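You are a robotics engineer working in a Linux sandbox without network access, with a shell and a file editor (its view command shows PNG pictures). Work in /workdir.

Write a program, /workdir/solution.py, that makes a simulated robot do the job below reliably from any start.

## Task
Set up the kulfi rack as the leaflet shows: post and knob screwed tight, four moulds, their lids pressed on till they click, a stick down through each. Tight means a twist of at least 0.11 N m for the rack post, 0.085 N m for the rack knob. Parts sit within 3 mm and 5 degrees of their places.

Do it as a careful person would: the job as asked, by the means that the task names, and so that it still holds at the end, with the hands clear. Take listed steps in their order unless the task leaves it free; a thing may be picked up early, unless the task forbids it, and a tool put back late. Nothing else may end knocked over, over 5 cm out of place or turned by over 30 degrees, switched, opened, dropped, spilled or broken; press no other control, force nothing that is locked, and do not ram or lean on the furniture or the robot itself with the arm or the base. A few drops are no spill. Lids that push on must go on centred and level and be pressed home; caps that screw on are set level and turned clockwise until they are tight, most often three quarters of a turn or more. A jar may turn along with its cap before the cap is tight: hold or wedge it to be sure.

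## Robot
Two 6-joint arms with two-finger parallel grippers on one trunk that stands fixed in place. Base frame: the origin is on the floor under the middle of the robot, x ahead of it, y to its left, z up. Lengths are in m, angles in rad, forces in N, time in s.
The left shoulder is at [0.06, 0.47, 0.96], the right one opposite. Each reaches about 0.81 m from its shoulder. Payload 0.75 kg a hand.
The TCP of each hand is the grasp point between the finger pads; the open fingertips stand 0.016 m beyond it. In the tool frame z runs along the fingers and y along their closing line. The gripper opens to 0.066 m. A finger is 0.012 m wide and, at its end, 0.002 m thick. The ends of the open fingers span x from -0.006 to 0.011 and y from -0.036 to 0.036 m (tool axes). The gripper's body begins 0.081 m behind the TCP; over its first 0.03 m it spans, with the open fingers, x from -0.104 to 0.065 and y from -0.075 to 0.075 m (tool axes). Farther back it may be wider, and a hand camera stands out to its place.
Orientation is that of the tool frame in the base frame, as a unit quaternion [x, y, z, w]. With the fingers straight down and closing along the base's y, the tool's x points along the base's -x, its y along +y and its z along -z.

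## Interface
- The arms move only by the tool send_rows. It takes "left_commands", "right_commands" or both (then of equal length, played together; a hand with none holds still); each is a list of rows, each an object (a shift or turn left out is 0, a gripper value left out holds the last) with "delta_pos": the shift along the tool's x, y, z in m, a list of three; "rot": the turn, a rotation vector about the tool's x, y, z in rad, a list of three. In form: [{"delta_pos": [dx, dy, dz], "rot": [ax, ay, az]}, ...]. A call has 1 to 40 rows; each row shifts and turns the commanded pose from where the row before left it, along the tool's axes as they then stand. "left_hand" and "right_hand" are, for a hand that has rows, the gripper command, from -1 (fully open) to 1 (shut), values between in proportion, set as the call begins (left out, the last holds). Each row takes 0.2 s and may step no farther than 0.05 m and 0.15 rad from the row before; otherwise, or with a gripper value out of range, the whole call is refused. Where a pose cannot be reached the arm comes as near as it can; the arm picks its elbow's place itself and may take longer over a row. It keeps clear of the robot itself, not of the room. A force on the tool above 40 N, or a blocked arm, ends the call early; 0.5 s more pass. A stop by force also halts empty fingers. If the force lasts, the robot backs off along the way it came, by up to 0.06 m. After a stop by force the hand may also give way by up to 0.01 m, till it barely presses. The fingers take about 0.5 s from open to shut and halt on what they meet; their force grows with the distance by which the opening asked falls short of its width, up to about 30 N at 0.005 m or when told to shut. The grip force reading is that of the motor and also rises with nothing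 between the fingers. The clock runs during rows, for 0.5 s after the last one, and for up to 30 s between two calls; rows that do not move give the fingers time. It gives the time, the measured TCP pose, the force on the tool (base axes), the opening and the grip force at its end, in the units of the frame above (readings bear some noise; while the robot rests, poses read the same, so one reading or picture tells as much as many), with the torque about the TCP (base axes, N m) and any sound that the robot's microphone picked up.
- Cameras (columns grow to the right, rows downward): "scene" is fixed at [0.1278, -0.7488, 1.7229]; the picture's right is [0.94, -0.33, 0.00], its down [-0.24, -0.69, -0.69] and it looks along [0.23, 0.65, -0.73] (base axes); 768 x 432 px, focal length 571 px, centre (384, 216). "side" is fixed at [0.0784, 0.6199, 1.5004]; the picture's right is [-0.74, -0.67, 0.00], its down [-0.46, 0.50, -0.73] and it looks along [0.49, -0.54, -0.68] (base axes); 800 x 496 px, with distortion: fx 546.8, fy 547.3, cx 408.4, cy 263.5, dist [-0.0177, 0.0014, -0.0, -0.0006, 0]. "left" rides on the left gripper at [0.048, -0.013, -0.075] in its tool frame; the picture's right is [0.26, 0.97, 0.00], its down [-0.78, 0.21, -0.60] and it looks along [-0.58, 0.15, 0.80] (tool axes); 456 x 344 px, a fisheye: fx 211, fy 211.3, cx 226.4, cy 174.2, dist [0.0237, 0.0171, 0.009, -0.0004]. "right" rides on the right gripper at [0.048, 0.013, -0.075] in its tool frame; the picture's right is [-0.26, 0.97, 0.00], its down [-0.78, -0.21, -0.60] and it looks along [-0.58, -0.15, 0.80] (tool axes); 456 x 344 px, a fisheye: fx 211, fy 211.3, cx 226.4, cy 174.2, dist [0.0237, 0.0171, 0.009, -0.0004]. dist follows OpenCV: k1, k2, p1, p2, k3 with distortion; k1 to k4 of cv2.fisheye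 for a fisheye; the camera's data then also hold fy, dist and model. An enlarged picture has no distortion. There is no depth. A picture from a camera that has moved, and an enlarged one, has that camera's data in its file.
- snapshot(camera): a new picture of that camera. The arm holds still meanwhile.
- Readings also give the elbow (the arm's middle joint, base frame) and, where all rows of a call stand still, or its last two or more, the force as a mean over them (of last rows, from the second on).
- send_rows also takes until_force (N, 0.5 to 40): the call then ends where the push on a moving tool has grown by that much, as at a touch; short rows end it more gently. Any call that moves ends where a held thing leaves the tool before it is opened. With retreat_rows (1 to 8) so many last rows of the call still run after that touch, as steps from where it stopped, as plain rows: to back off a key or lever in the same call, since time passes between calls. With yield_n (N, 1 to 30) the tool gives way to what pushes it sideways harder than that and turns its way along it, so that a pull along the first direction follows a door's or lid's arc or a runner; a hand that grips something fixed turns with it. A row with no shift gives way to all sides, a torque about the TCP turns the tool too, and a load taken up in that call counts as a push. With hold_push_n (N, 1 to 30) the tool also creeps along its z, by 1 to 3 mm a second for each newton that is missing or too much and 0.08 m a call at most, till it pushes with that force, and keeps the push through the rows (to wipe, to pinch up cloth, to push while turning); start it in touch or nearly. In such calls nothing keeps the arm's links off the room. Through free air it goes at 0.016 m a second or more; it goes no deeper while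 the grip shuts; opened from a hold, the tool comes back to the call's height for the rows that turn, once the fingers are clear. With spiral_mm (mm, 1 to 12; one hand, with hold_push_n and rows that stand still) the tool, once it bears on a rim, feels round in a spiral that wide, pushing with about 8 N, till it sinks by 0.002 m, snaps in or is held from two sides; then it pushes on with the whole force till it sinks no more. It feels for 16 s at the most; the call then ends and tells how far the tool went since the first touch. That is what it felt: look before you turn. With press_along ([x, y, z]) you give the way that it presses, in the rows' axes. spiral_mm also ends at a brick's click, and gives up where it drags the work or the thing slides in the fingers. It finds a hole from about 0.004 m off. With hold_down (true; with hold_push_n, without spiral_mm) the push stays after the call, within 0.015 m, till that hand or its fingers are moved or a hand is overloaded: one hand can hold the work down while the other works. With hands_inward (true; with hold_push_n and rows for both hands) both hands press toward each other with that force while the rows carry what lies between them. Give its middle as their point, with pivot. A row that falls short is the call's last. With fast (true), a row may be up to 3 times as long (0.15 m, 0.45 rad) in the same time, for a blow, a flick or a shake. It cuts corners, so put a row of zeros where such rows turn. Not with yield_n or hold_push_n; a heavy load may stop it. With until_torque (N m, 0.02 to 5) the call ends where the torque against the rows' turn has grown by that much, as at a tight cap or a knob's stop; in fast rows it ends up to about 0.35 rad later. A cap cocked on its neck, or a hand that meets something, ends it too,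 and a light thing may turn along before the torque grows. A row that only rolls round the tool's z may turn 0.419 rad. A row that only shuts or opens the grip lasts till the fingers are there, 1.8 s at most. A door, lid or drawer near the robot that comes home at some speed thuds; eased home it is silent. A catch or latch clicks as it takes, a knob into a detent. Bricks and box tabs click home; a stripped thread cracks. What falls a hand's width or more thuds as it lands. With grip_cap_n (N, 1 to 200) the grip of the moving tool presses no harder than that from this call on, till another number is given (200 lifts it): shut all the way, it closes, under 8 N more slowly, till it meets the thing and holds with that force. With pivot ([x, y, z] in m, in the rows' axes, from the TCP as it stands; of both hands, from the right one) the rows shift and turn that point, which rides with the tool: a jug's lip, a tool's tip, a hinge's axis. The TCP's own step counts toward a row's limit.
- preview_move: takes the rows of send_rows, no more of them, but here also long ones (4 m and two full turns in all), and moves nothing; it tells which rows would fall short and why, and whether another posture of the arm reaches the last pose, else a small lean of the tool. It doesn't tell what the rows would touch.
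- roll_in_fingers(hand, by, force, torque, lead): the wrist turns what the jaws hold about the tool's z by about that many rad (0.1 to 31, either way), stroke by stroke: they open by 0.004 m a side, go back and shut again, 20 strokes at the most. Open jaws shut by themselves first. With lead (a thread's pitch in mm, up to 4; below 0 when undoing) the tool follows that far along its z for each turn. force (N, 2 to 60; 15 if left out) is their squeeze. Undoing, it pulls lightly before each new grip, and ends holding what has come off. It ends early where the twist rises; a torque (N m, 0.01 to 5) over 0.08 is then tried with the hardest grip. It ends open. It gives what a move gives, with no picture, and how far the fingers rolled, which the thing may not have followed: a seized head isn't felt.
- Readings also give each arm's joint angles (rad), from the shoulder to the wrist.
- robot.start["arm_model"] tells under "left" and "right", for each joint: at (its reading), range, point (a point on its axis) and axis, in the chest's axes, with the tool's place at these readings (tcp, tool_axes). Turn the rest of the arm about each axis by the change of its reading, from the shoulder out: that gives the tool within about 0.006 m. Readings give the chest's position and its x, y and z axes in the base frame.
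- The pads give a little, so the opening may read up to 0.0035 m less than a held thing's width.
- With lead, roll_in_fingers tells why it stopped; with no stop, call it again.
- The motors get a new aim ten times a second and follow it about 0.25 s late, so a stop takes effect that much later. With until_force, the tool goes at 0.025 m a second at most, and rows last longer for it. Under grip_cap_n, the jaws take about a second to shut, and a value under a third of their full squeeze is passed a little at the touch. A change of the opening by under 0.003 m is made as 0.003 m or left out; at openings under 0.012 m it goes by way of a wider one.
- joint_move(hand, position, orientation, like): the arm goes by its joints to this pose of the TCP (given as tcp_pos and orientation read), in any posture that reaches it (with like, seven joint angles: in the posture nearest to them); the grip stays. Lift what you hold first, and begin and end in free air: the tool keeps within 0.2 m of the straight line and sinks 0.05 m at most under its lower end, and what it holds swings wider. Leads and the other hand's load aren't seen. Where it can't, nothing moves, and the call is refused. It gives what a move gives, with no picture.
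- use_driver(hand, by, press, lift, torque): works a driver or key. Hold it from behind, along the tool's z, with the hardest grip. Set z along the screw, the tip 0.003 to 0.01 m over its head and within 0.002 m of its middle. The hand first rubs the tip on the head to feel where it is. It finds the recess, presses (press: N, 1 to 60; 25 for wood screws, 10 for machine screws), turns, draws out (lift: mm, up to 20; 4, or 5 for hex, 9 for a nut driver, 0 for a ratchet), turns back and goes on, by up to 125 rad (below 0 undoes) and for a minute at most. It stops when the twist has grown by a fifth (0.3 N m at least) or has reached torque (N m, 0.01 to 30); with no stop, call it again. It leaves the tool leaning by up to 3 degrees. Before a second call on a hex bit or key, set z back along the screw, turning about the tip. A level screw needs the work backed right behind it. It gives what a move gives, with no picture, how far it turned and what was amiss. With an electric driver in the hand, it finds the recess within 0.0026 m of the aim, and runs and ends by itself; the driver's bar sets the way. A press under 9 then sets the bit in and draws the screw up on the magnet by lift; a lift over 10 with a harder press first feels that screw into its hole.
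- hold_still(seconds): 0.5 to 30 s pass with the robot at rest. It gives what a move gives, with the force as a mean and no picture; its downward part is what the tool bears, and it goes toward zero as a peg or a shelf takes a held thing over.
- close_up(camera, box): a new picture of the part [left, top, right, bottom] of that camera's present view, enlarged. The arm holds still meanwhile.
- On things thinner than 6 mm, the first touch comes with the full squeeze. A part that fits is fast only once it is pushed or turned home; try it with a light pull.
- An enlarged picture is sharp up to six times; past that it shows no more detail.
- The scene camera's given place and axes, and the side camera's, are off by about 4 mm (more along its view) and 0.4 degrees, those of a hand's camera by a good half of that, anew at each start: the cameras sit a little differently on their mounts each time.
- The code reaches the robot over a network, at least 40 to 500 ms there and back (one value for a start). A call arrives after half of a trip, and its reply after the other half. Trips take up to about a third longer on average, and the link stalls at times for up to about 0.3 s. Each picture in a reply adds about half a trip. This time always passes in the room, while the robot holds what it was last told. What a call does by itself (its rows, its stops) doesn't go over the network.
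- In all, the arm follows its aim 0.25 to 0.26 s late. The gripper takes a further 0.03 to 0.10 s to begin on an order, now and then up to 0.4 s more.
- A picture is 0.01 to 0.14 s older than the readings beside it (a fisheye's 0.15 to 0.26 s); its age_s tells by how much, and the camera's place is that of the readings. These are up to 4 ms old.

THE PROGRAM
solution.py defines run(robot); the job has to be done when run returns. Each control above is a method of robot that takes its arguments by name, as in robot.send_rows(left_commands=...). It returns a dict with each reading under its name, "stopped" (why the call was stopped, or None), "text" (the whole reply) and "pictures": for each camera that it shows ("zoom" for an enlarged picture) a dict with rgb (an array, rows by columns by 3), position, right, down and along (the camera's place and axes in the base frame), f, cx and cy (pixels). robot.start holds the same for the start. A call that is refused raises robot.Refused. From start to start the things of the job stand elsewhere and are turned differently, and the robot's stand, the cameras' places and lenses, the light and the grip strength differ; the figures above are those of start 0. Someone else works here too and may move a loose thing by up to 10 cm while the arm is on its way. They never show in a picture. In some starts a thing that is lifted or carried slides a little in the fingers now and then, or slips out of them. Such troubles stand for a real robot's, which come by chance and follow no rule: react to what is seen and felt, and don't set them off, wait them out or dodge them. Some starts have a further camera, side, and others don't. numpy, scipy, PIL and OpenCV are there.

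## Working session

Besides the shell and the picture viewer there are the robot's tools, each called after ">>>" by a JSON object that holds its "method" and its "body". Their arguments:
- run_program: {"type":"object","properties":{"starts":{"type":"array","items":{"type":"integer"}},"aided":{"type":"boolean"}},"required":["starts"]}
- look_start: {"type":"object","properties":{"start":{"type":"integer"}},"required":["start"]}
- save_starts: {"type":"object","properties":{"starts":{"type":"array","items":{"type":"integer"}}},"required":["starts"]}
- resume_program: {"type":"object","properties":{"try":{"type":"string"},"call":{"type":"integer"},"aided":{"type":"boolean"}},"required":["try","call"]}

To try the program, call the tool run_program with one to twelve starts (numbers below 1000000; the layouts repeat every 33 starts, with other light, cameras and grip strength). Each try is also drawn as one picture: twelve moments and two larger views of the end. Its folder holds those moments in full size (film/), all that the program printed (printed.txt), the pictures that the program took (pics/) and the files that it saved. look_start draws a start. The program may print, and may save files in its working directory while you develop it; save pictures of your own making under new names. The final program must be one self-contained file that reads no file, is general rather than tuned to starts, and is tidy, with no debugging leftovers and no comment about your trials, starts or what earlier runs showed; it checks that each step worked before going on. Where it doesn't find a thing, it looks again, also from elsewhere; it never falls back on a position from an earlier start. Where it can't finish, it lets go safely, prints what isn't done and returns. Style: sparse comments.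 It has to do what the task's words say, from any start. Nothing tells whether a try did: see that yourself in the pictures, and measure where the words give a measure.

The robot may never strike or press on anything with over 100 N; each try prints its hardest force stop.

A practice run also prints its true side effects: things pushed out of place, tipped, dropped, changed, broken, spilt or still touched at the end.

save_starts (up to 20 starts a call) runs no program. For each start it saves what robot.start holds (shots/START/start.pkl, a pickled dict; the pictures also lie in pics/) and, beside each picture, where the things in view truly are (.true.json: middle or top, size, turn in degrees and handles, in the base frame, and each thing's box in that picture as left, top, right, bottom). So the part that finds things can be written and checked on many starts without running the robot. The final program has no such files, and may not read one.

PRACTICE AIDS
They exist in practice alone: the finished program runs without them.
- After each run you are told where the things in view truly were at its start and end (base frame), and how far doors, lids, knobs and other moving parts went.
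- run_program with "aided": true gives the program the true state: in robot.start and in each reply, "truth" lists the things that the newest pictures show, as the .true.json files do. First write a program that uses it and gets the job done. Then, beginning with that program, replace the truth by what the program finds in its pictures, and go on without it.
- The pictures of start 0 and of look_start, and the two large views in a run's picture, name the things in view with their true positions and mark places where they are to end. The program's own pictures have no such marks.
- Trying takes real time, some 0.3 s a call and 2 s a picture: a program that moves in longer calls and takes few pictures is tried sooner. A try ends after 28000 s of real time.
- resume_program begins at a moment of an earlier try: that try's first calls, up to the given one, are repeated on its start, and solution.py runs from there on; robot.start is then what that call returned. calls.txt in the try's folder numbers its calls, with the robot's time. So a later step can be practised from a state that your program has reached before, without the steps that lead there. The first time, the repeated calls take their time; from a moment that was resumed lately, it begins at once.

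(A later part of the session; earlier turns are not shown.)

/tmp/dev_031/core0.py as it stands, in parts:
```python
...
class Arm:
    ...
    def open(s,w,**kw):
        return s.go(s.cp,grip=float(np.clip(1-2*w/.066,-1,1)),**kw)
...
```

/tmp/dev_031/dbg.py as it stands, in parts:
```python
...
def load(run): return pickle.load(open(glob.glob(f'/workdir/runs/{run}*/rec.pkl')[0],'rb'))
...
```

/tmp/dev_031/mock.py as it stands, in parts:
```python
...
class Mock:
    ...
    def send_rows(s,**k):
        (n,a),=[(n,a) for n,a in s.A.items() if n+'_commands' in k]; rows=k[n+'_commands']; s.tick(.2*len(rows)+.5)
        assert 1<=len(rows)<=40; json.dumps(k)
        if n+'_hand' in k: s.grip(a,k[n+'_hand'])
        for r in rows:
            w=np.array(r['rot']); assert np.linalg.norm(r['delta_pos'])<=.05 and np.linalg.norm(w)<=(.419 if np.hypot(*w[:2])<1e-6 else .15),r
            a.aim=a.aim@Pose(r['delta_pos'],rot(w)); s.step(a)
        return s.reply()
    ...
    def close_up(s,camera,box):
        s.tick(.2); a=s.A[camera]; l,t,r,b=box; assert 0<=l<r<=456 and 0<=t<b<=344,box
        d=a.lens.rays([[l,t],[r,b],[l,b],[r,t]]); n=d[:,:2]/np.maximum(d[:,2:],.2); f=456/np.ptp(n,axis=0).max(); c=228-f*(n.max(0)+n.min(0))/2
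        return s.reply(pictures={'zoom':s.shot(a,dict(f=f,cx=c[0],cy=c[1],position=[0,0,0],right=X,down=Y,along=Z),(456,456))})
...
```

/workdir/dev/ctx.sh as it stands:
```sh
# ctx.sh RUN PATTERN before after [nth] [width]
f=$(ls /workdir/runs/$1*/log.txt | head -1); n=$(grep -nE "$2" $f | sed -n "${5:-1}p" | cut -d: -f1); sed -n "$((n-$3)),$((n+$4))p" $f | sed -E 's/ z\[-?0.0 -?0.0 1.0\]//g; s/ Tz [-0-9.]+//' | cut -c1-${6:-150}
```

View /workdir/runs/031_start1098/film.png

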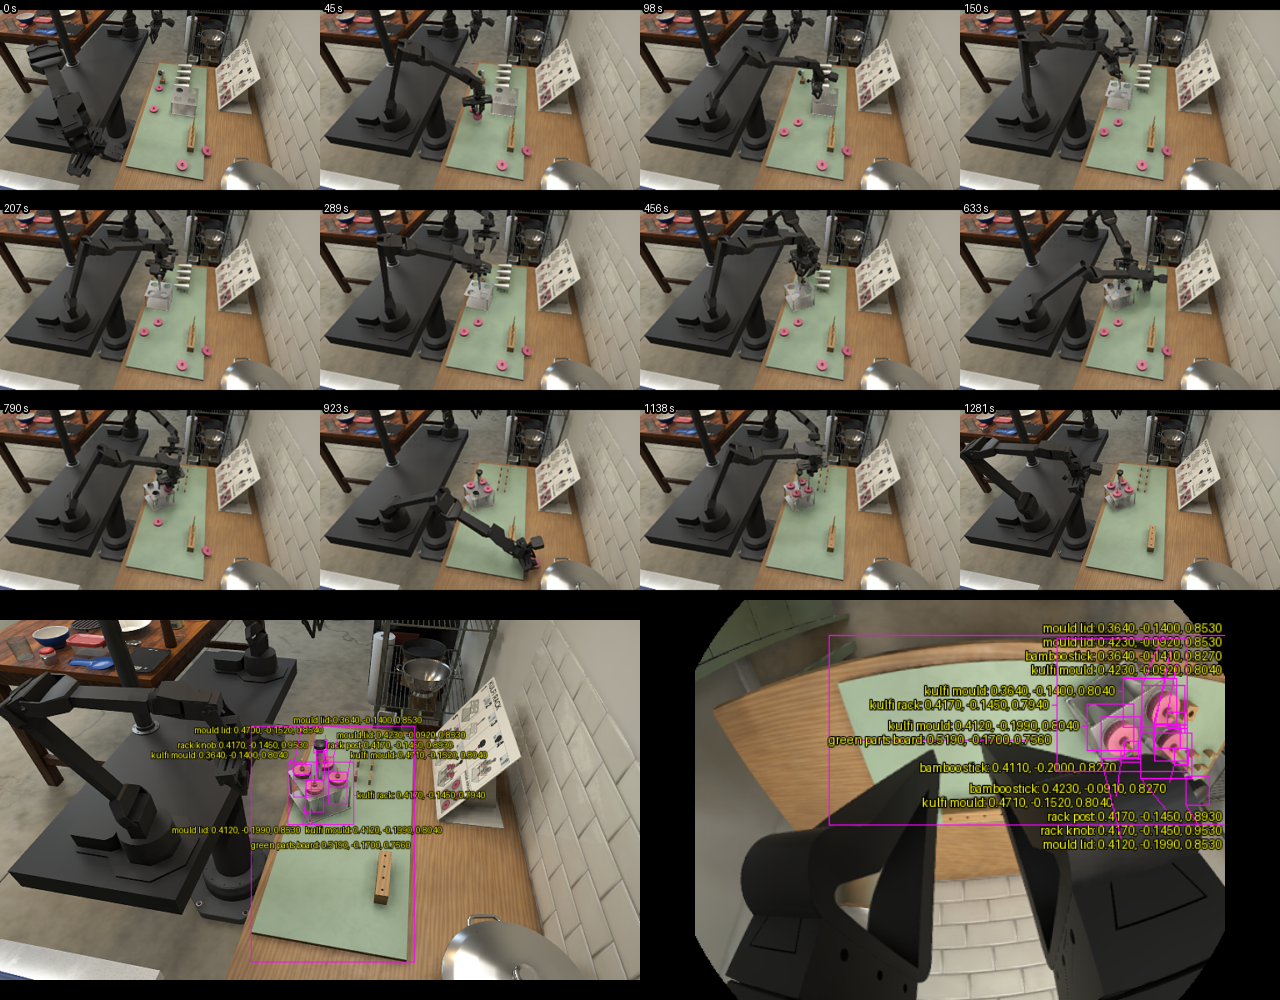

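```bash
cd /workdir; for s in 1098 1130; do echo == $s; grep -nE "^## (lid|stick|spin|all)|^snap|heard|^left at|TROUBLE|^enter" runs/031_start$s/log.txt | sed -n '/## lid 1/,$p' | sed -E 's/ Tz [-0-9.]+//' | cut -c1-130; done
```

```text
== 1098
494:## lid 1 t 670 cpu 55
544:enter [-0.2 0.4 -8.7] [-0.005 0.002 1]
547: . 734 r send 5 [420.4 -86.3 874.5] lag [6 3 18] F [-1 -1 24] op 13.8 33 heard: snap
548:snap 27 [0.178 0.596 0.164]
554:left at <[-3.0 -2.5 1.1] z[-0.014 -0.019 1.0]> 0.618
555:## lid 2 t 741 cpu 61
595:enter [1.8 -0.3 -8.2] [-0.005 -0.023 1]
598: . 798 r send 5 [466.9 -151.2 875.1] lag [5 5 16] F [-6 -4 22] op 13.3 33 heard: snap
599:snap 27 [0.644 0.938 0.286]
605:left at <[-3.2 2.0 2.4] z[-0.019 0.019 1.0]> 0.746
606:## lid 3 t 805 cpu 66
648:enter [1 1.1 -7.2] [0 -0.005 1]
651: . 855 r send 5 [357.4 -136.5 874.8] lag [7 9 15] F [-1 0 24] op 12.9 33 heard: snap
652:snap 27 [0.7 0.94 1.26]
658:left at <[-0.5 0.8 1.0] z[-0.0 0.003 1.0]> 0.615
659:## lid 4 t 862 cpu 72
696:TROUBLE a lid has moved
746:enter [2.57 2.48 -0.12] [0.001 0 1]
757:enter [3.17 2.27 -0.69] [0.019 0.016 1]
758:TROUBLE the lid did not go in
798:enter [2.1 0.95 -6.27] [-0.009 -0.01 1]
801: . 1026 r send 5 [404.3 -205.3 873.3] lag [5 6 12] F [-10 -3 24] op 13.8 33 heard: snap
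802:snap 27 [1.05 1.17 0.41]
808:left at <[-2.7 -1.0 0.4] z[-0.022 -0.017 1.0]> 0.635
809:## stick 1 t 1034 cpu 84
848:enter [0.2 0.2 -14.1] [0.003 -0.012 1]
859:left at <[-0.1 -0.0 0.4] z[-0.008 0.001 1.0]> 0.657
860:## stick 2 t 1092 cpu 88
907:enter [0.4 0.7 -16.6] [0.002 0.001 1]
911: . 1147 r send 4 open 0.019 [471 -148.7 883.9] lag [2 0 -10] F [1 0 4] op 18.7 0 heard: pop
914:left at <[1.7 2.8 -1.7] z[-0.026 -0.025 0.999]> 0.76
915:## stick 3 t 1149 cpu 93
959:enter [0.6 0.4 -14.8] [-0.002 0 1]
966:left at <[-1.9 1.9 1.6] z[0.015 -0.031 0.999]> 0.61
967:## stick 4 t 1218 cpu 97
1010:enter [0.2 -0.1 -15] [-0.011 0.004 1]
1017:left at <[0.9 -2.2 0.7] z[-0.016 0.027 1.0]> 0.645
1018:## all t 1270 cpu 100
== 1130
454:## lid 1 t 557 cpu 56
507:enter [0.78 0.97 -6.63] [-0.008 -0.004 1]
511: . 623 r send 5 [327.9 -56.5 880.4] lag [5 8 20] F [-3 0 26] op 12.9 33 heard: snap
512:snap 32 [0.676 0.285 0.536]
518:left at <[-0.4 0.7 0.5] z[-0.005 0.012 1.0]> 0.677
519:## lid 2 t 629 cpu 64
564:enter [0.3 -0.2 -8.9] [0 -0.011 1]
567: . 678 r send 5 [409.5 -79.4 874] lag [3 3 17] F [-5 -7 22] op 13.7 33 heard: snap
568:snap 27 [0.518 1.009 -0.19]
574:left at <[0.1 -1.1 0.7] z[0.004 -0.021 1.0]> 0.683
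575:## lid 3 t 685 cpu 70
621:enter [1.7 -0.9 -8.6] [-0.01 0.001 1]
624: . 728 r send 5 [387.7 -152.5 874.8] lag [3 5 14] F [-6 -6 22] op 13.7 33 heard: snap
625:snap 27 [0.433 -0.379 0.069]
631:left at <[-2.1 -0.2 0.2] z[-0.002 0.001 1.0]> 0.527
632:## lid 4 t 735 cpu 75
682:enter [0.7 -0.3 -7.8] [0.008 0.008 1]
686: . 785 r send 5 [308.8 -133 874.1] lag [5 7 16] F [-4 -8 28] op 13.2 33 heard: snap
687:snap 32 [0.838 0.233 0.294]
693:left at <[-1.4 -3.6 1.4] z[-0.002 -0.032 0.999]> 0.674
694:## stick 1 t 792 cpu 80
743:enter [0.8 0.3 -14] [0.014 -0.009 1]
750:left at <[0.0 0.9 0.6] z[0.003 -0.023 1.0]> 0.734
751:## stick 2 t 858 cpu 84
793:enter [0.5 0.3 -14.4] [0.004 -0.009 1]
797: . 912 r send 4 open 0.019 [411.7 -81.8 887] lag [0 -2 -7] F [-1 0 4] op 19.3 0 heard: pop
800:left at <[2.0 0.6 1.3] z[-0.023 -0.026 0.999]> 0.668
801:## stick 3 t 914 cpu 88
844:enter [0.2 1 -14.3] [0.002 0.009 1]
851:left at <[1.7 0.4 -0.1] z[-0.017 -0.018 1.0]> 0.454
852:## stick 4 t 964 cpu 92
895:enter [0.4 -0.3 -13.5] [-0.001 0.001 1]
902:left at <[-0.3 -0.2 0.9] z[-0.004 -0.025 1.0]> 0.623
903:## all t 1010 cpu 96
```

```bash
cd /workdir; grep -E " (90[0-9]|91[0-9])\.[0-9] s" runs/031_start1130/calls.txt
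cat > solution.py <<'E'
def show(tag, r):
    extra=[l for l in r['text'].split('\n') if 'heard' in l]
    print(tag, r['time_s'], r['right_tcp_pos'], r['right_force'], r['right_wrist_torque'], r['right_opening'], r['right_grasp_force'], extra)
def run(robot):
    show('start', robot.start)
    print(robot.start['right_orientation'])
    show('still', robot.send_rows(right_commands=[{}]*4))
    show('open', robot.send_rows(right_commands=[{}]*4, right_hand=1-2*.019/.066))
    show('still', robot.send_rows(right_commands=[{}]*4))
E
```

```text
529 900.5 s send_rows
530 903.1 s send_rows
531 903.2 s snapshot
532 903.4 s close_up
533 908.5 s send_rows
534 910.5 s send_rows
535 912.1 s send_rows
536 914.3 s send_rows
537 914.3 s close_up
```

```bash
cd /workdir; cat > solution.py <<'E'
def show(tag, r):
    extra=[l for l in r['text'].split('\n') if 'heard' in l]
    print(tag, r['time_s'], r['right_tcp_pos'], r['right_force'], r['right_wrist_torque'], r['right_opening'], r['right_grasp_force'], extra)
def run(robot):
    show('start', robot.start)
    print(robot.start['right_orientation'])
    show('open', robot.send_rows(right_commands=[{}]*4, right_hand=1-2*.019/.066))
    show('still', robot.send_rows(right_commands=[{}]*4))
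E
```

```text
(no output)
```

>>> {"method": "resume_program", "body": {"try": "031_start1130", "call": 534}}

```text
start 1130: the program ran to its end; ended at 913 s after 2 calls; force stops 0; side effects: none; picture: runs/032_start1130/film.png
truly, at the start (base frame, m): kulfi mould middle [0.436, 0.13, 0.775], turned -90.0 degrees; bamboo stick middle [0.529, -0.2, 0.809], turned -90.0 degrees; kulfi mould middle [0.436, 0.205, 0.775], turned -90.0 degrees; bamboo stick middle [0.529, -0.235, 0.809], turned -90.0 degrees; kulfi mould middle [0.436, 0.28, 0.775], turned -90.0 degrees; bamboo stick middle [0.529, -0.27, 0.809], turned -90.0 degrees; kulfi mould middle [0.436, 0.355, 0.775], turned -90.0 degrees; bamboo stick middle [0.529, -0.305, 0.809], turned -90.0 degrees; rack post middle [0.304, 0.18, 0.796], turned -90.0 degrees; rack knob middle [0.259, 0.117, 0.757], turned 135.0 degrees; mould lid middle [0.266, -0.284, 0.753], turned -179.0 degrees; mould lid middle [0.622, -0.161, 0.747], turned 121.0 degrees; mould lid middle [0.342, -0.332, 0.753], turned -99.0 degrees; mould lid middle [0.352, -0.092, 0.753], turned -8.0 degrees; kulfi rack middle [0.469, -0.02, 0.794], turned -90.0 degrees; green parts board middle [0.419, -0.02, 0.756], turned -90.0 degrees
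truly, at the end (base frame, m): kulfi mould middle [0.332, -0.057, 0.804], turned -155.0 degrees; bamboo stick middle [0.331, -0.058, 0.827], turned 161.0 degrees; kulfi mould middle [0.387, -0.151, 0.804], turned 29.0 degrees; bamboo stick middle [0.529, -0.235, 0.809], turned -90.0 degrees; kulfi mould middle [0.405, -0.076, 0.804], turned -13.0 degrees; bamboo stick middle [0.404, -0.076, 0.827], turned 166.0 degrees; kulfi mould middle [0.314, -0.131, 0.804], turned 30.0 degrees; bamboo stick middle [0.529, -0.305, 0.809], turned -90.0 degrees; rack post middle [0.359, -0.104, 0.893], turned 0.0 degrees; rack knob middle [0.359, -0.104, 0.953], turned -74.0 degrees; mould lid middle [0.387, -0.151, 0.853], turned 166.0 degrees; mould lid middle [0.314, -0.131, 0.853], turned 88.0 degrees; mould lid middle [0.405, -0.076, 0.854], turned -40.0 degrees; mould lid middle [0.332, -0.057, 0.853], turned -71.0 degrees; kulfi rack middle [0.359, -0.104, 0.794], turned 76.0 degrees; green parts board middle [0.419, -0.02, 0.756], turned -90.0 degrees
start 910.5 [0.4189, -0.0825, 0.8979] [-0.1, -1.1, 9.1] [-0.24, 0.25, 0.29] 0.0034 32.7 []
[0.763, -0.454, -0.394, -0.236]
open 912.1 [0.4203, -0.0829, 0.8949] [-0.5, -0.4, 3.7] [0.11, 0.26, 0.11] 0.0193 0.0 ['heard: pop']
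still 913.5 [0.4203, -0.083, 0.8945] [-1.0, -0.6, 3.7] [0.1, 0.23, 0.11] 0.0193 0.0 []
```

```bash
cd /workdir; cat > solution.py <<'E'
import numpy as np
from scipy.spatial.transform import Rotation
def show(tag, r):
    extra=[l for l in r['text'].split('\n') if 'heard' in l]
    print(tag, r['right_tcp_pos'], r['right_force'], r['right_wrist_torque'], r['right_opening'], extra)
def run(robot):
    R=Rotation.from_quat(robot.start['right_orientation']).as_matrix()
    show('still', robot.send_rows(right_commands=[{}]*4))
    show('up', robot.send_rows(right_commands=[{'delta_pos':(np.array([0,0,.003])@R).tolist()}]*2+[{}]*2))
    show('open', robot.send_rows(right_commands=[{}]*4, right_hand=1-2*.019/.066))
E
```

```text
(no output)
```

>>> {"method": "resume_program", "body": {"try": "031_start1130", "call": 534}}

```text
start 1130: the program ran to its end; ended at 915 s after 3 calls; force stops 0; side effects: ku lid2 is still touched; picture: runs/033_start1130/film.png
truly, at the start (base frame, m): kulfi mould middle [0.436, 0.13, 0.775], turned -90.0 degrees; bamboo stick middle [0.529, -0.2, 0.809], turned -90.0 degrees; kulfi mould middle [0.436, 0.205, 0.775], turned -90.0 degrees; bamboo stick middle [0.529, -0.235, 0.809], turned -90.0 degrees; kulfi mould middle [0.436, 0.28, 0.775], turned -90.0 degrees; bamboo stick middle [0.529, -0.27, 0.809], turned -90.0 degrees; kulfi mould middle [0.436, 0.355, 0.775], turned -90.0 degrees; bamboo stick middle [0.529, -0.305, 0.809], turned -90.0 degrees; rack post middle [0.304, 0.18, 0.796], turned -90.0 degrees; rack knob middle [0.259, 0.117, 0.757], turned 135.0 degrees; mould lid middle [0.266, -0.284, 0.753], turned -179.0 degrees; mould lid middle [0.622, -0.161, 0.747], turned 121.0 degrees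; mould lid middle [0.342, -0.332, 0.753], turned -99.0 degrees; mould lid middle [0.352, -0.092, 0.753], turned -8.0 degrees; kulfi rack middle [0.469, -0.02, 0.794], turned -90.0 degrees; green parts board middle [0.419, -0.02, 0.756], turned -90.0 degrees
truly, at the end (base frame, m): kulfi mould middle [0.338, -0.057, 0.804], turned -154.0 degrees; bamboo stick middle [0.338, -0.057, 0.827], turned 161.0 degrees; kulfi mould middle [0.391, -0.15, 0.804], turned 23.0 degrees; bamboo stick middle [0.529, -0.235, 0.809], turned -90.0 degrees; kulfi mould middle [0.412, -0.078, 0.804], turned 80.0 degrees; bamboo stick middle [0.41, -0.075, 0.827], turned -40.0 degrees; kulfi mould middle [0.318, -0.129, 0.804], turned 29.0 degrees; bamboo stick middle [0.529, -0.305, 0.809], turned -90.0 degrees; rack post middle [0.364, -0.104, 0.893], turned -1.0 degrees; rack knob middle [0.364, -0.104, 0.953], turned -76.0 degrees; mould lid middle [0.391, -0.15, 0.853], turned 159.0 degrees; mould lid middle [0.318, -0.129, 0.853], turned 87.0 degrees; mould lid middle [0.396, -0.08, 0.862], turned 99.0 degrees; mould lid middle [0.338, -0.057, 0.853], turned -70.0 degrees; kulfi rack middle [0.364, -0.104, 0.794], turned 74.0 degrees; green parts board middle [0.419, -0.02, 0.756], turned -90.0 degrees
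still [0.4189, -0.0824, 0.8979] [-1.0, -2.0, 9.3] [-0.22, 0.21, 0.29] 0.0034 []
up [0.4188, -0.0825, 0.8978] [2.5, 0.5, 6.8] [-0.17, -0.03, 0.05] 0.0034 []
open [0.419, -0.0832, 0.8975] [1.3, 1.8, 4.1] [0.0, 0.04, 0.02] 0.0196 ['heard: pop']
```

```bash
cd /workdir; python3 -c "
import pickle
D=pickle.load(open('runs/031_start1130/rec.pkl','rb'))
print(D['rec'][197]['zoom'],D['rec'][198]['zoom'])
b=D['rec'][197]['zoom']; b=[b[0],b[1]+14,b[2],b[3]+14]
open('solution.py','w').write('''def run(robot):
    robot.close_up(camera='left', box=%s)
    robot.close_up(camera='right', box=[160,50,310,200])
    r=robot.send_rows(right_commands=[{}]*4, right_hand=1-2*.019/.066)
    robot.close_up(camera='left', box=%s)
    robot.close_up(camera='right', box=[160,50,310,200])
'''%(b,b))
"
```

```text
[189, 42, 265, 118] [168, 30, 284, 147]
```

>>> {"method": "resume_program", "body": {"try": "031_start1130", "call": 534}}

```text
start 1130: the program ran to its end; ended at 913 s after 5 calls; force stops 0; side effects: none; picture: runs/034_start1130/film.png
truly, at the start (base frame, m): kulfi mould middle [0.436, 0.13, 0.775], turned -90.0 degrees; bamboo stick middle [0.529, -0.2, 0.809], turned -90.0 degrees; kulfi mould middle [0.436, 0.205, 0.775], turned -90.0 degrees; bamboo stick middle [0.529, -0.235, 0.809], turned -90.0 degrees; kulfi mould middle [0.436, 0.28, 0.775], turned -90.0 degrees; bamboo stick middle [0.529, -0.27, 0.809], turned -90.0 degrees; kulfi mould middle [0.436, 0.355, 0.775], turned -90.0 degrees; bamboo stick middle [0.529, -0.305, 0.809], turned -90.0 degrees; rack post middle [0.304, 0.18, 0.796], turned -90.0 degrees; rack knob middle [0.259, 0.117, 0.757], turned 135.0 degrees; mould lid middle [0.266, -0.284, 0.753], turned -179.0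 degrees; mould lid middle [0.622, -0.161, 0.747], turned 121.0 degrees; mould lid middle [0.342, -0.332, 0.753], turned -99.0 degrees; mould lid middle [0.352, -0.092, 0.753], turned -8.0 degrees; kulfi rack middle [0.469, -0.02, 0.794], turned -90.0 degrees; green parts board middle [0.419, -0.02, 0.756], turned -90.0 degrees
truly, at the end (base frame, m): kulfi mould middle [0.33, -0.057, 0.804], turned -155.0 degrees; bamboo stick middle [0.329, -0.057, 0.827], turned 161.0 degrees; kulfi mould middle [0.387, -0.15, 0.804], turned 29.0 degrees; bamboo stick middle [0.529, -0.235, 0.809], turned -90.0 degrees; kulfi mould middle [0.406, -0.077, 0.804], turned 84.0 degrees; bamboo stick middle [0.406, -0.076, 0.828], turned -42.0 degrees; kulfi mould middle [0.314, -0.131, 0.804], turned 30.0 degrees; bamboo stick middle [0.529, -0.305, 0.809], turned -90.0 degrees; rack post middle [0.359, -0.104, 0.893], turned 1.0 degrees; rack knob middle [0.359, -0.104, 0.953], turned -74.0 degrees; mould lid middle [0.387, -0.15, 0.853], turned 166.0 degrees; mould lid middle [0.314, -0.131, 0.853], turned 88.0 degrees; mould lid middle [0.406, -0.077, 0.853], turned 88.0 degrees; mould lid middle [0.33, -0.057, 0.853], turned -71.0 degrees; kulfi rack middle [0.359, -0.104, 0.794], turned 76.0 degrees; green parts board middle [0.419, -0.02, 0.756], turned -90.0 degrees
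```

```bash
cd /workdir; ls runs/034_start1130/pics; python3 -c "
import cv2,glob,numpy as np
f=sorted(glob.glob('runs/034_start1130/pics/*zoom*.png')); print(f)
ims=[cv2.resize(cv2.imread(x),(456,456)) for x in f[-4:]]
cv2.imwrite('/tmp/a.png',np.vstack([np.hstack(ims[:2]),np.hstack(ims[2:])]))"
```

```text
588_zoom.json
588_zoom.png
589_zoom.json
589_zoom.png
591_zoom.json
591_zoom.png
592_zoom.json
592_zoom.png
['runs/034_start1130/pics/588_zoom.png', 'runs/034_start1130/pics/589_zoom.png', 'runs/034_start1130/pics/591_zoom.png', 'runs/034_start1130/pics/592_zoom.png']
```

View /tmp/a.png

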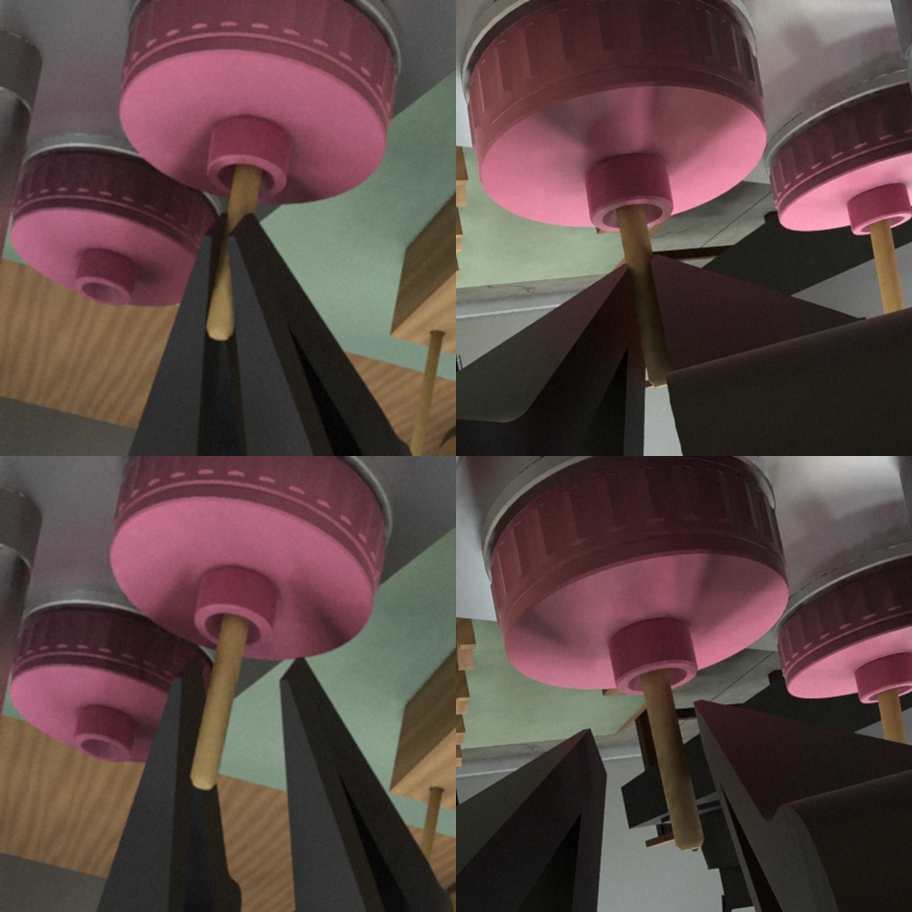

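```bash
cd /workdir; cat > solution.py <<'E'
import numpy as np
from scipy.spatial.transform import Rotation
def show(tag, r):
    extra=[l for l in r['text'].split('\n') if 'heard' in l]
    print(tag, r['right_tcp_pos'], r['right_force'], r['right_wrist_torque'], r['right_opening'], extra)
def run(robot):
    R=Rotation.from_quat(robot.start['right_orientation']).as_matrix()
    show('up', robot.send_rows(right_commands=[{'delta_pos':(np.array([0,0,.005])@R).tolist()}]*9+[{}]*2))
    robot.close_up(camera='left', box=[189,56,265,132])
    robot.close_up(camera='right', box=[160,20,310,170])
    show('open', robot.send_rows(right_commands=[{}]*4, right_hand=1-2*.019/.066))
    robot.close_up(camera='left', box=[189,56,265,132])
    robot.close_up(camera='right', box=[160,20,310,170])
E
```

```text
(no output)
```

>>> {"method": "resume_program", "body": {"try": "031_start1130", "call": 534}}

```text
start 1130: the program ran to its end; ended at 915 s after 6 calls; force stops 0; side effects: none; picture: runs/035_start1130/film.png
truly, at the start (base frame, m): kulfi mould middle [0.436, 0.13, 0.775], turned -90.0 degrees; bamboo stick middle [0.529, -0.2, 0.809], turned -90.0 degrees; kulfi mould middle [0.436, 0.205, 0.775], turned -90.0 degrees; bamboo stick middle [0.529, -0.235, 0.809], turned -90.0 degrees; kulfi mould middle [0.436, 0.28, 0.775], turned -90.0 degrees; bamboo stick middle [0.529, -0.27, 0.809], turned -90.0 degrees; kulfi mould middle [0.436, 0.355, 0.775], turned -90.0 degrees; bamboo stick middle [0.529, -0.305, 0.809], turned -90.0 degrees; rack post middle [0.304, 0.18, 0.796], turned -90.0 degrees; rack knob middle [0.259, 0.117, 0.757], turned 135.0 degrees; mould lid middle [0.266, -0.284, 0.753], turned -179.0 degrees; mould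 lid middle [0.622, -0.161, 0.747], turned 121.0 degrees; mould lid middle [0.342, -0.332, 0.753], turned -99.0 degrees; mould lid middle [0.352, -0.092, 0.753], turned -8.0 degrees; kulfi rack middle [0.469, -0.02, 0.794], turned -90.0 degrees; green parts board middle [0.419, -0.02, 0.756], turned -90.0 degrees
truly, at the end (base frame, m): kulfi mould middle [0.33, -0.057, 0.804], turned -155.0 degrees; bamboo stick middle [0.329, -0.057, 0.827], turned 161.0 degrees; kulfi mould middle [0.387, -0.15, 0.804], turned 29.0 degrees; bamboo stick middle [0.529, -0.235, 0.809], turned -90.0 degrees; kulfi mould middle [0.405, -0.078, 0.804], turned 94.0 degrees; bamboo stick middle [0.405, -0.079, 0.828], turned -59.0 degrees; kulfi mould middle [0.314, -0.131, 0.804], turned 30.0 degrees; bamboo stick middle [0.529, -0.305, 0.809], turned -90.0 degrees; rack post middle [0.358, -0.104, 0.893], turned 1.0 degrees; rack knob middle [0.358, -0.104, 0.953], turned -74.0 degrees; mould lid middle [0.387, -0.15, 0.853], turned 166.0 degrees; mould lid middle [0.314, -0.131, 0.853], turned 88.0 degrees; mould lid middle [0.405, -0.078, 0.853], turned 98.0 degrees; mould lid middle [0.33, -0.057, 0.853], turned -71.0 degrees; kulfi rack middle [0.358, -0.104, 0.794], turned 76.0 degrees; green parts board middle [0.419, -0.02, 0.756], turned -90.0 degrees
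up [0.4181, -0.0847, 0.9152] [0.5, 1.3, -6.6] [0.08, -0.12, -0.25] 0.0034 []
open [0.4187, -0.0845, 0.9176] [9.9, 5.6, -4.4] [0.02, 0.18, 0.24] 0.0193 []
```

```bash
cd /workdir; python3 -c "
import cv2,glob,numpy as np
f=sorted(glob.glob('runs/035_start1130/pics/*zoom*.png'))
ims=[cv2.resize(cv2.imread(x),(340,340)) for x in f[-4:]]
cv2.imwrite('/tmp/a.png',np.hstack(ims))"
```

```text
(no output)
```

View /tmp/a.png

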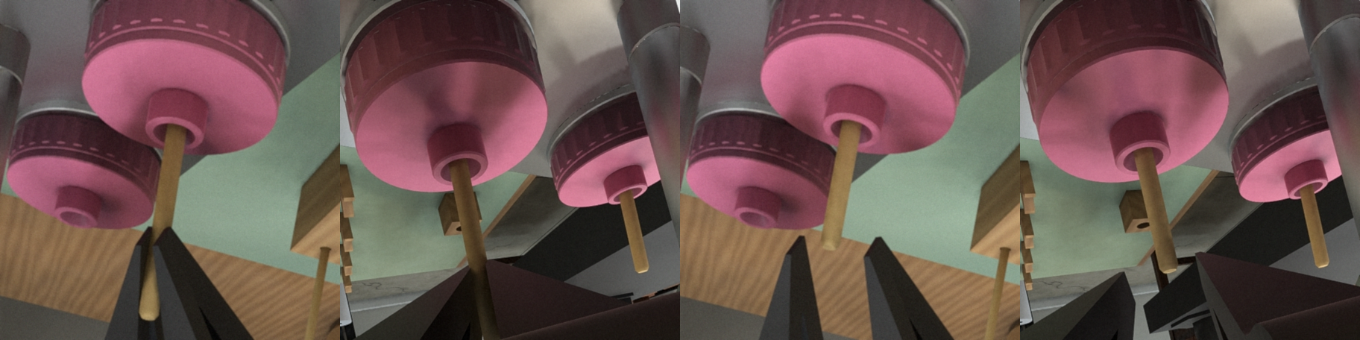

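```bash
cd /workdir; sed -n '252,484p' dev/job.py
```

```text
    def crowds(self, arm, pose, bodies):
        return bool(bodies) and Obstacles(bodies).gap(arm.bodies(pose, WIDEST), .03, .025) < .025

    def park(self, arm, rank=2):
        side = np.sign(arm.shoulder[1])
        home = Pose([.3, side * .42, 1.04], pointing(-side * 10, 10))
        if np.linalg.norm(arm.pose.p - home.p) > .03:
            self.go(arm, home, rank=rank)
            return True

    def watch(self, arm, points, tilts, fars, but=(), keep=(), extra=lambda pose: 0, wide=45):
        """Looks at the points from a place that is clear of the bodies in keep; tells whether it could."""
        middle, bodies = points.mean(0), self.things(but) + list(keep)
        poses = [Pose(middle - R[:, 2] * far, R) for far in fars for tilt in tilts
                 for R in (pointing(bearing(arm.shoulder, middle) + k, tilt) for k in range(-wide, wide + 1, 15))]
        here = arm.pose

        def cost(pose):
            if arm.strain(pose) > 6 or self.crowds(arm, pose, list(keep)):
                return np.inf
            seen = Sight(arm.lens, pose @ arm.mount, [Body('fingers', fingers(WIDEST), pose)]).find(points, bodies)[0]
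            return 10 * (1 - len(seen) / len(points)) + extra(pose) + 2 * (pose is not here)

        pose = self.room([arm.part]).best(arm, poses + [here], WIDEST, (0, -.01), cost)[0]
        log('watch', arm.name, bool(pose), pose is here)  #D
        if pose and pose is not here:
            self.go(arm, pose, None if arm.part else WIDEST)
        return pose and self.look(arm)

    def refine(self, body, trials, sights, enough=1, flaw=None):
        """Fits the body to the sights from rough (pose, spread) trials; keeps the best and returns its share."""
        found, body.lost = [], False
        for body.pose, spread in trials:
            shots = [(sight.view, Body('camera', [], sight.camera),
                      self.things() + [other for other in sight.hands if other.pieces is not body.pieces])
                     for sight in sights]
            fit = Fit(shots, {**{camera: loose(.0005, .001) for _, camera, _ in shots}, body: spread}, [body])
            found.append((fit.seen(body) - (flaw(body, sights) if flaw else 0), body.pose))
            if found[-1][0] > enough:
                break
        share, body.pose = max(found, key=lambda trial: trial[0])
        log('  refine', len(sights), body.name, body.pose, [round(float(f[0]), 2) for f in found], *([flaw(body, sights), body.like] if flaw else []))  #D
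        return share

    def find_board(self):
        for attempt in range(3):
            pictures = self.robot.snapshot(camera='scene')['pictures'] if attempt else self.robot.start['pictures']
            views = [View(pictures[name]) for name in ('scene', 'side') if name in pictures]
            sights = [Sight(view, view.read, []) for view in views]
            chart = Chart(sights, [], Pose(Z * BOARD_TOP), (.05, .85), (-.8, .7), .005)
            rests = [Pose(R=about(2, a)) for a in np.arange(-.3, .31, .03)]
            score, rough = chart.best(self.board, rests, [0], rim=.03)[0]
            if score > .35:
                found = []
                for sight in sights:
                    self.refine(self.board, [(rough, np.diag([.01, .01, 1e-5, 1e-5, 1e-5, .02]))], [sight])
                    found.append(self.board.pose)
                self.board.pose = found[0].toward(found[-1], .5)
                return
            for arm in self.arms:
                arm.move(Pose(arm.shoulder + [.2, 0, .12 + .05 * attempt], pointing(0, 10)), step=.02)
        raise Trouble('the board is not to be seen')

    def haunts(self, part, sights, least, fallen):
        """Groups of (trials, doubt left) for a lost part: at a seat, in its store, on the bench or on the rack."""
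        kind, board, rest = type(part), self.board.pose, part.rest(part.leans[0])
        for hole in self.open_holes(kind) if fallen and not self.rack.lost else ():
            yield [(self.seat(kind, hole), loose(.003, .08))], FALLEN
        yield from (([(board @ store, kind.doubt)], kind.doubt) for store in STORES.get(part.name, []))
        if kind is Stick:
            yield [(pose, kind.doubt) for pose in part.stances(board)], kind.doubt
        tops = [(board, (-.2, .21 if part.pieces[0].stuff == STEEL else .225), (-.52, .48))]
        if fallen and not self.rack.lost:
            tops.append((self.rack.pose.shifted(Z * PLATE), (-.075, .075), (-.075, .075)))
        for top, xs, ys in tops:
            rests = [turn @ rest for turn in turns(7.5 if part.leans[0] else 360)]
            for score, part.pose in Chart(sights, self.things(), top, xs, ys).best(part, rests, [part.middle], 3):
                log('  found', part.name, score, part.pose)  #D
                base = lowered(part.pose @ rest.inv, top)
                if score > least and not part.leans[0]:
                    yield [(pose, flat(.003)) for pose in part.stances(top)], kind.doubt
                if score > least and fallen:
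                    yield [part.in_line(pose, sights[0].camera.p) for pose in part.tumbles(base)], FALLEN

    def flaw(self, part, sights):
        """What speaks against a part's pose: wrong colours there, that it floats or has sunk in, and grasps in vain."""
        others, P = self.things([part]), part.pose @ (part.at(Pose()).points[::5] * [.4, .4, 1])
        stuffs = [part.pieces[0].stuff] + [BLACK] * isinstance(part, Mould)
        like = [sum(sight.view.likeness(uv, stuff).sum() for stuff in stuffs) / (.7 * len(uv) + .3 * len(P))
                for sight in sights for uv in sight.find(P, others)[1:]]
        gap = max(Obstacles(others).gap([part]), -Obstacles([self.board, self.table]).gap([part]))
        if isinstance(part, Mould) and part.upright:
            gap = max(gap, self.seat(Mould, HOLES[0]).p[2] - .003 - part.pose.p[2])
        vain = sum(.05 + .07 * (decoy.pose.z @ part.pose.z > .8) for decoy in self.decoys
                   if decoy.name == part.name and Obstacles([part]).gap([decoy], .01) < .01)
        part.like = like  #D
        return .4 * (.6 - np.mean(like)) + (25 if sights[1:] else 3) * max(gap - .002, 0) + vain

    def clearest(self, body, sights):
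        P = body.points[::9]
        shown = lambda sight: len(sight.find(P, self.things([body]))[0])
        return max(sights, key=lambda sight: shown(sight) / np.linalg.norm(sight.camera.p - P[0]))

    def nearer(self, point):
        return min(self.arms, key=lambda arm: apart(arm.shoulder, point) + .15 * bool(arm.part))

    def second_sight(self, body, first, sights):
        """A sight of a lost body from another side than the first, out of these or a new one."""
        P, axis = body.points[::9], body.pose.z * (abs(body.pose.z[2]) < .7)
        side = lambda eye: unit((eye - P.mean(0)) @ (np.eye(3) - np.outer(axis, axis)))
        alike = lambda eye: side(eye) @ side(first.camera.p)
        for sight in sights:
            if alike(sight.camera.p) < .92 and len(sight.find(P, self.things())[0]) > .7 * len(P):
                return sight
        arm = self.nearer(P[0])
        aslant = lambda pose: beyond(alike(pose @ arm.mount.p), .82, .06)
        if self.watch(arm, P, (0, 20, 40), (.1, .16), extra=aslant, wide=75) and alike(self.sight.camera.p) < .96:
            sights.append(self.sight)
            return self.sight

    def locate(self, body, sights, least=.4, fallen=False):
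        """Looks in the sights for a thing that is lost; if it may have fallen over, from a second side as well."""
        before, best, more = body.pose, (.38, None, body.doubt), []
        alike = [other.pose @ (Z * other.height) for other in self.things() if other.name == body.name]
        new = lambda pose: all(np.linalg.norm(pose @ (Z * body.height) - p) > .015 for p in alike)
        if body is self.rack:
            chart = Chart(sights, self.things(), self.board.pose, (-.18, .18), (-.43, .43))
            nearest = lambda pose: max((pose @ turn for turn in turns(90)), key=lambda at: np.trace(at.R @ before.R.T))
            groups = [([(nearest(pose), flat(.006, .08))], None)
                      for score, pose in chart.best(body, turns(7.5, 90), [.003, PLATE - .001], 2) if score > .2]
        else:
            groups = self.haunts(body, sights, least, fallen)
        for trials, doubt in groups:
            if not new(trials[0][0]):
                continue
            first = self.clearest(body.at(trials[0][0]), sights)
            flaw = self.flaw if fallen and body is not self.rack else None
            share, body.lost = self.refine(body, trials, [first], .65, flaw), True
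            second = fallen and share > .3 and self.second_sight(body, first, more)
            if second:
                share, body.lost = self.refine(body, trials, [first, second], .85, flaw), True
            elif flaw:
                share -= .1
            if share > best[0] and new(body.pose):
                best = share, body.pose, doubt
            enough = .58 if doubt is FALLEN else .9 if body.doubt is FALLEN else .75
            if best[0] > (enough if second else .45 if flaw else .55):
                break
        body.pose, body.doubt, body.lost = best[1] or before, best[2], not best[1]
        if isinstance(body, Part) and not body.lost:
            self.take_stock(body, before)

    def take_stock(self, part, before):
        """Notes whether a part that was found stands at a seat; a mould or a stick may be home there."""
        if isinstance(part, Stick) and not part.upright:
            part.pose = min(part.pose, part.reversed(), key=lambda pose: apart(pose.p, before.p))
        part.hole, part.overturned = None, not part.upright
        for hole in self.open_holes(type(part)):
            seat = self.seat(type(part), hole)
            if part.upright and apart(seat.p, part.pose.p) < .02 and part.pose.p[2] > seat.p[2] - .01:
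                part.hole = hole
                home = part.pose.p[2] < seat.p[2] + .003 and part.pose.z[2] > np.cos(.12)
                if home and isinstance(part, (Mould, Stick)):
                    part.pose = seat
                    part.ride(self.rack)

    def search(self, least=0):
        """Looks over the bench, from least places and more, till all that is lost has been found."""
        lost = lambda: [body for body in [self.rack] + self.parts if body.lost]
        places = [(.02, -.3), (0, .3), (.1, -.1), (.1, .15), (.14, -.3),
                  (-.12, -.05), (.14, .33), (-.1, -.35), (-.1, .35), (.17, 0)]
        if lost() and not least:
            last = np.clip((self.board.pose.inv @ lost()[0].pose.p)[:2], -BOARD_HALF, BOARD_HALF)
            places = sorted(places + [last], key=lambda place: apart(place, last))
        sights = []
        for u, v in places:
            if len(sights) >= least and not lost():
                return
            points = self.board.pose @ [(u + i, v + j, .01) for i in (-.07, 0, .07) for j in (-.08, 0, .08)]
            arm = self.nearer(points[4])
            if len(sights) >= least and apart(self.other(arm).pose.p, points[4]) < .25:
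                self.park(self.other(arm))
            if not self.watch(arm, points, (0, 15, 30), (.22, .28) if sights or least else (.14, .2)):
                continue
            if len(sights) < min(least, 2):
                self.calibrate(arm)
                self.look(arm)
            if not sights:
                fallen = [part.pose.p for part in self.unused(Mould) if part.lost]
                for part in self.unused(Mould):
                    part.lost = any(apart(part.pose.p, p) < .1 for p in fallen)
            sights.append(self.sight)
            for part in self.unused((Post, Mould, Stick)) if len(sights) == least else ():
                part.lost = self.refine(part, [(part.pose, part.doubt)], [self.clearest(part, sights)]) < .22
            for body in lost() if len(sights) == least else ():
                self.locate(body, sights)
            for body in lost() if len(sights) > least else ():
                self.locate(body, sights[-1:], .3, True)
        if lost():
            raise Trouble(f'a {lost()[0].name} is not to be found')

    def review(self):
        """Checks in the last sight that the lids and the knob still lie where they did."""
        sight, moved = self.sight, None
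        for kind in Lid, Knob:
            parts = [part for part in self.unused(kind) if not part.lost]
            for part in parts:
                i, uv = sight.find(part.pose @ ring(kind.middle, .01)[0], self.things([part]), .5)
                if len(i) > 30 and sum(sight.view.likeness(uv, stuff).mean() for stuff in (GREEN, WOOD)) > .7:
                    part.lost = True
            if parts and not any(part.lost for part in parts):
                chart = Chart([sight], self.things(), self.board.pose, (-.17, .17), (-.42, .42), .004, .5)
                score, stray = chart.best(parts[0], [Pose()], [kind.middle])[0]
                for part in parts if score > .7 else ():
                    part.lost = .03 < apart(part.pose.p, stray.p) < .13
            for part, before in [(part, part.pose) for part in parts if part.lost]:
                log('MOVED', part.name, part.pose)  #D
                self.locate(part, [sight], .5)
                moved = part if part.lost or apart(part.pose.p, before.p) > .008 else moved
        if moved:
            raise Trouble(f'a {moved.name} has moved')

    def check_rack(self, fit):
        if fit.belies(self.rack, .3):
            self.rack.lost = True
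            raise Trouble('the rack is not where it was')


# ---------------------------------------------------------------- handling

class Hands(Cell):
    """Taking, carrying and putting."""
```

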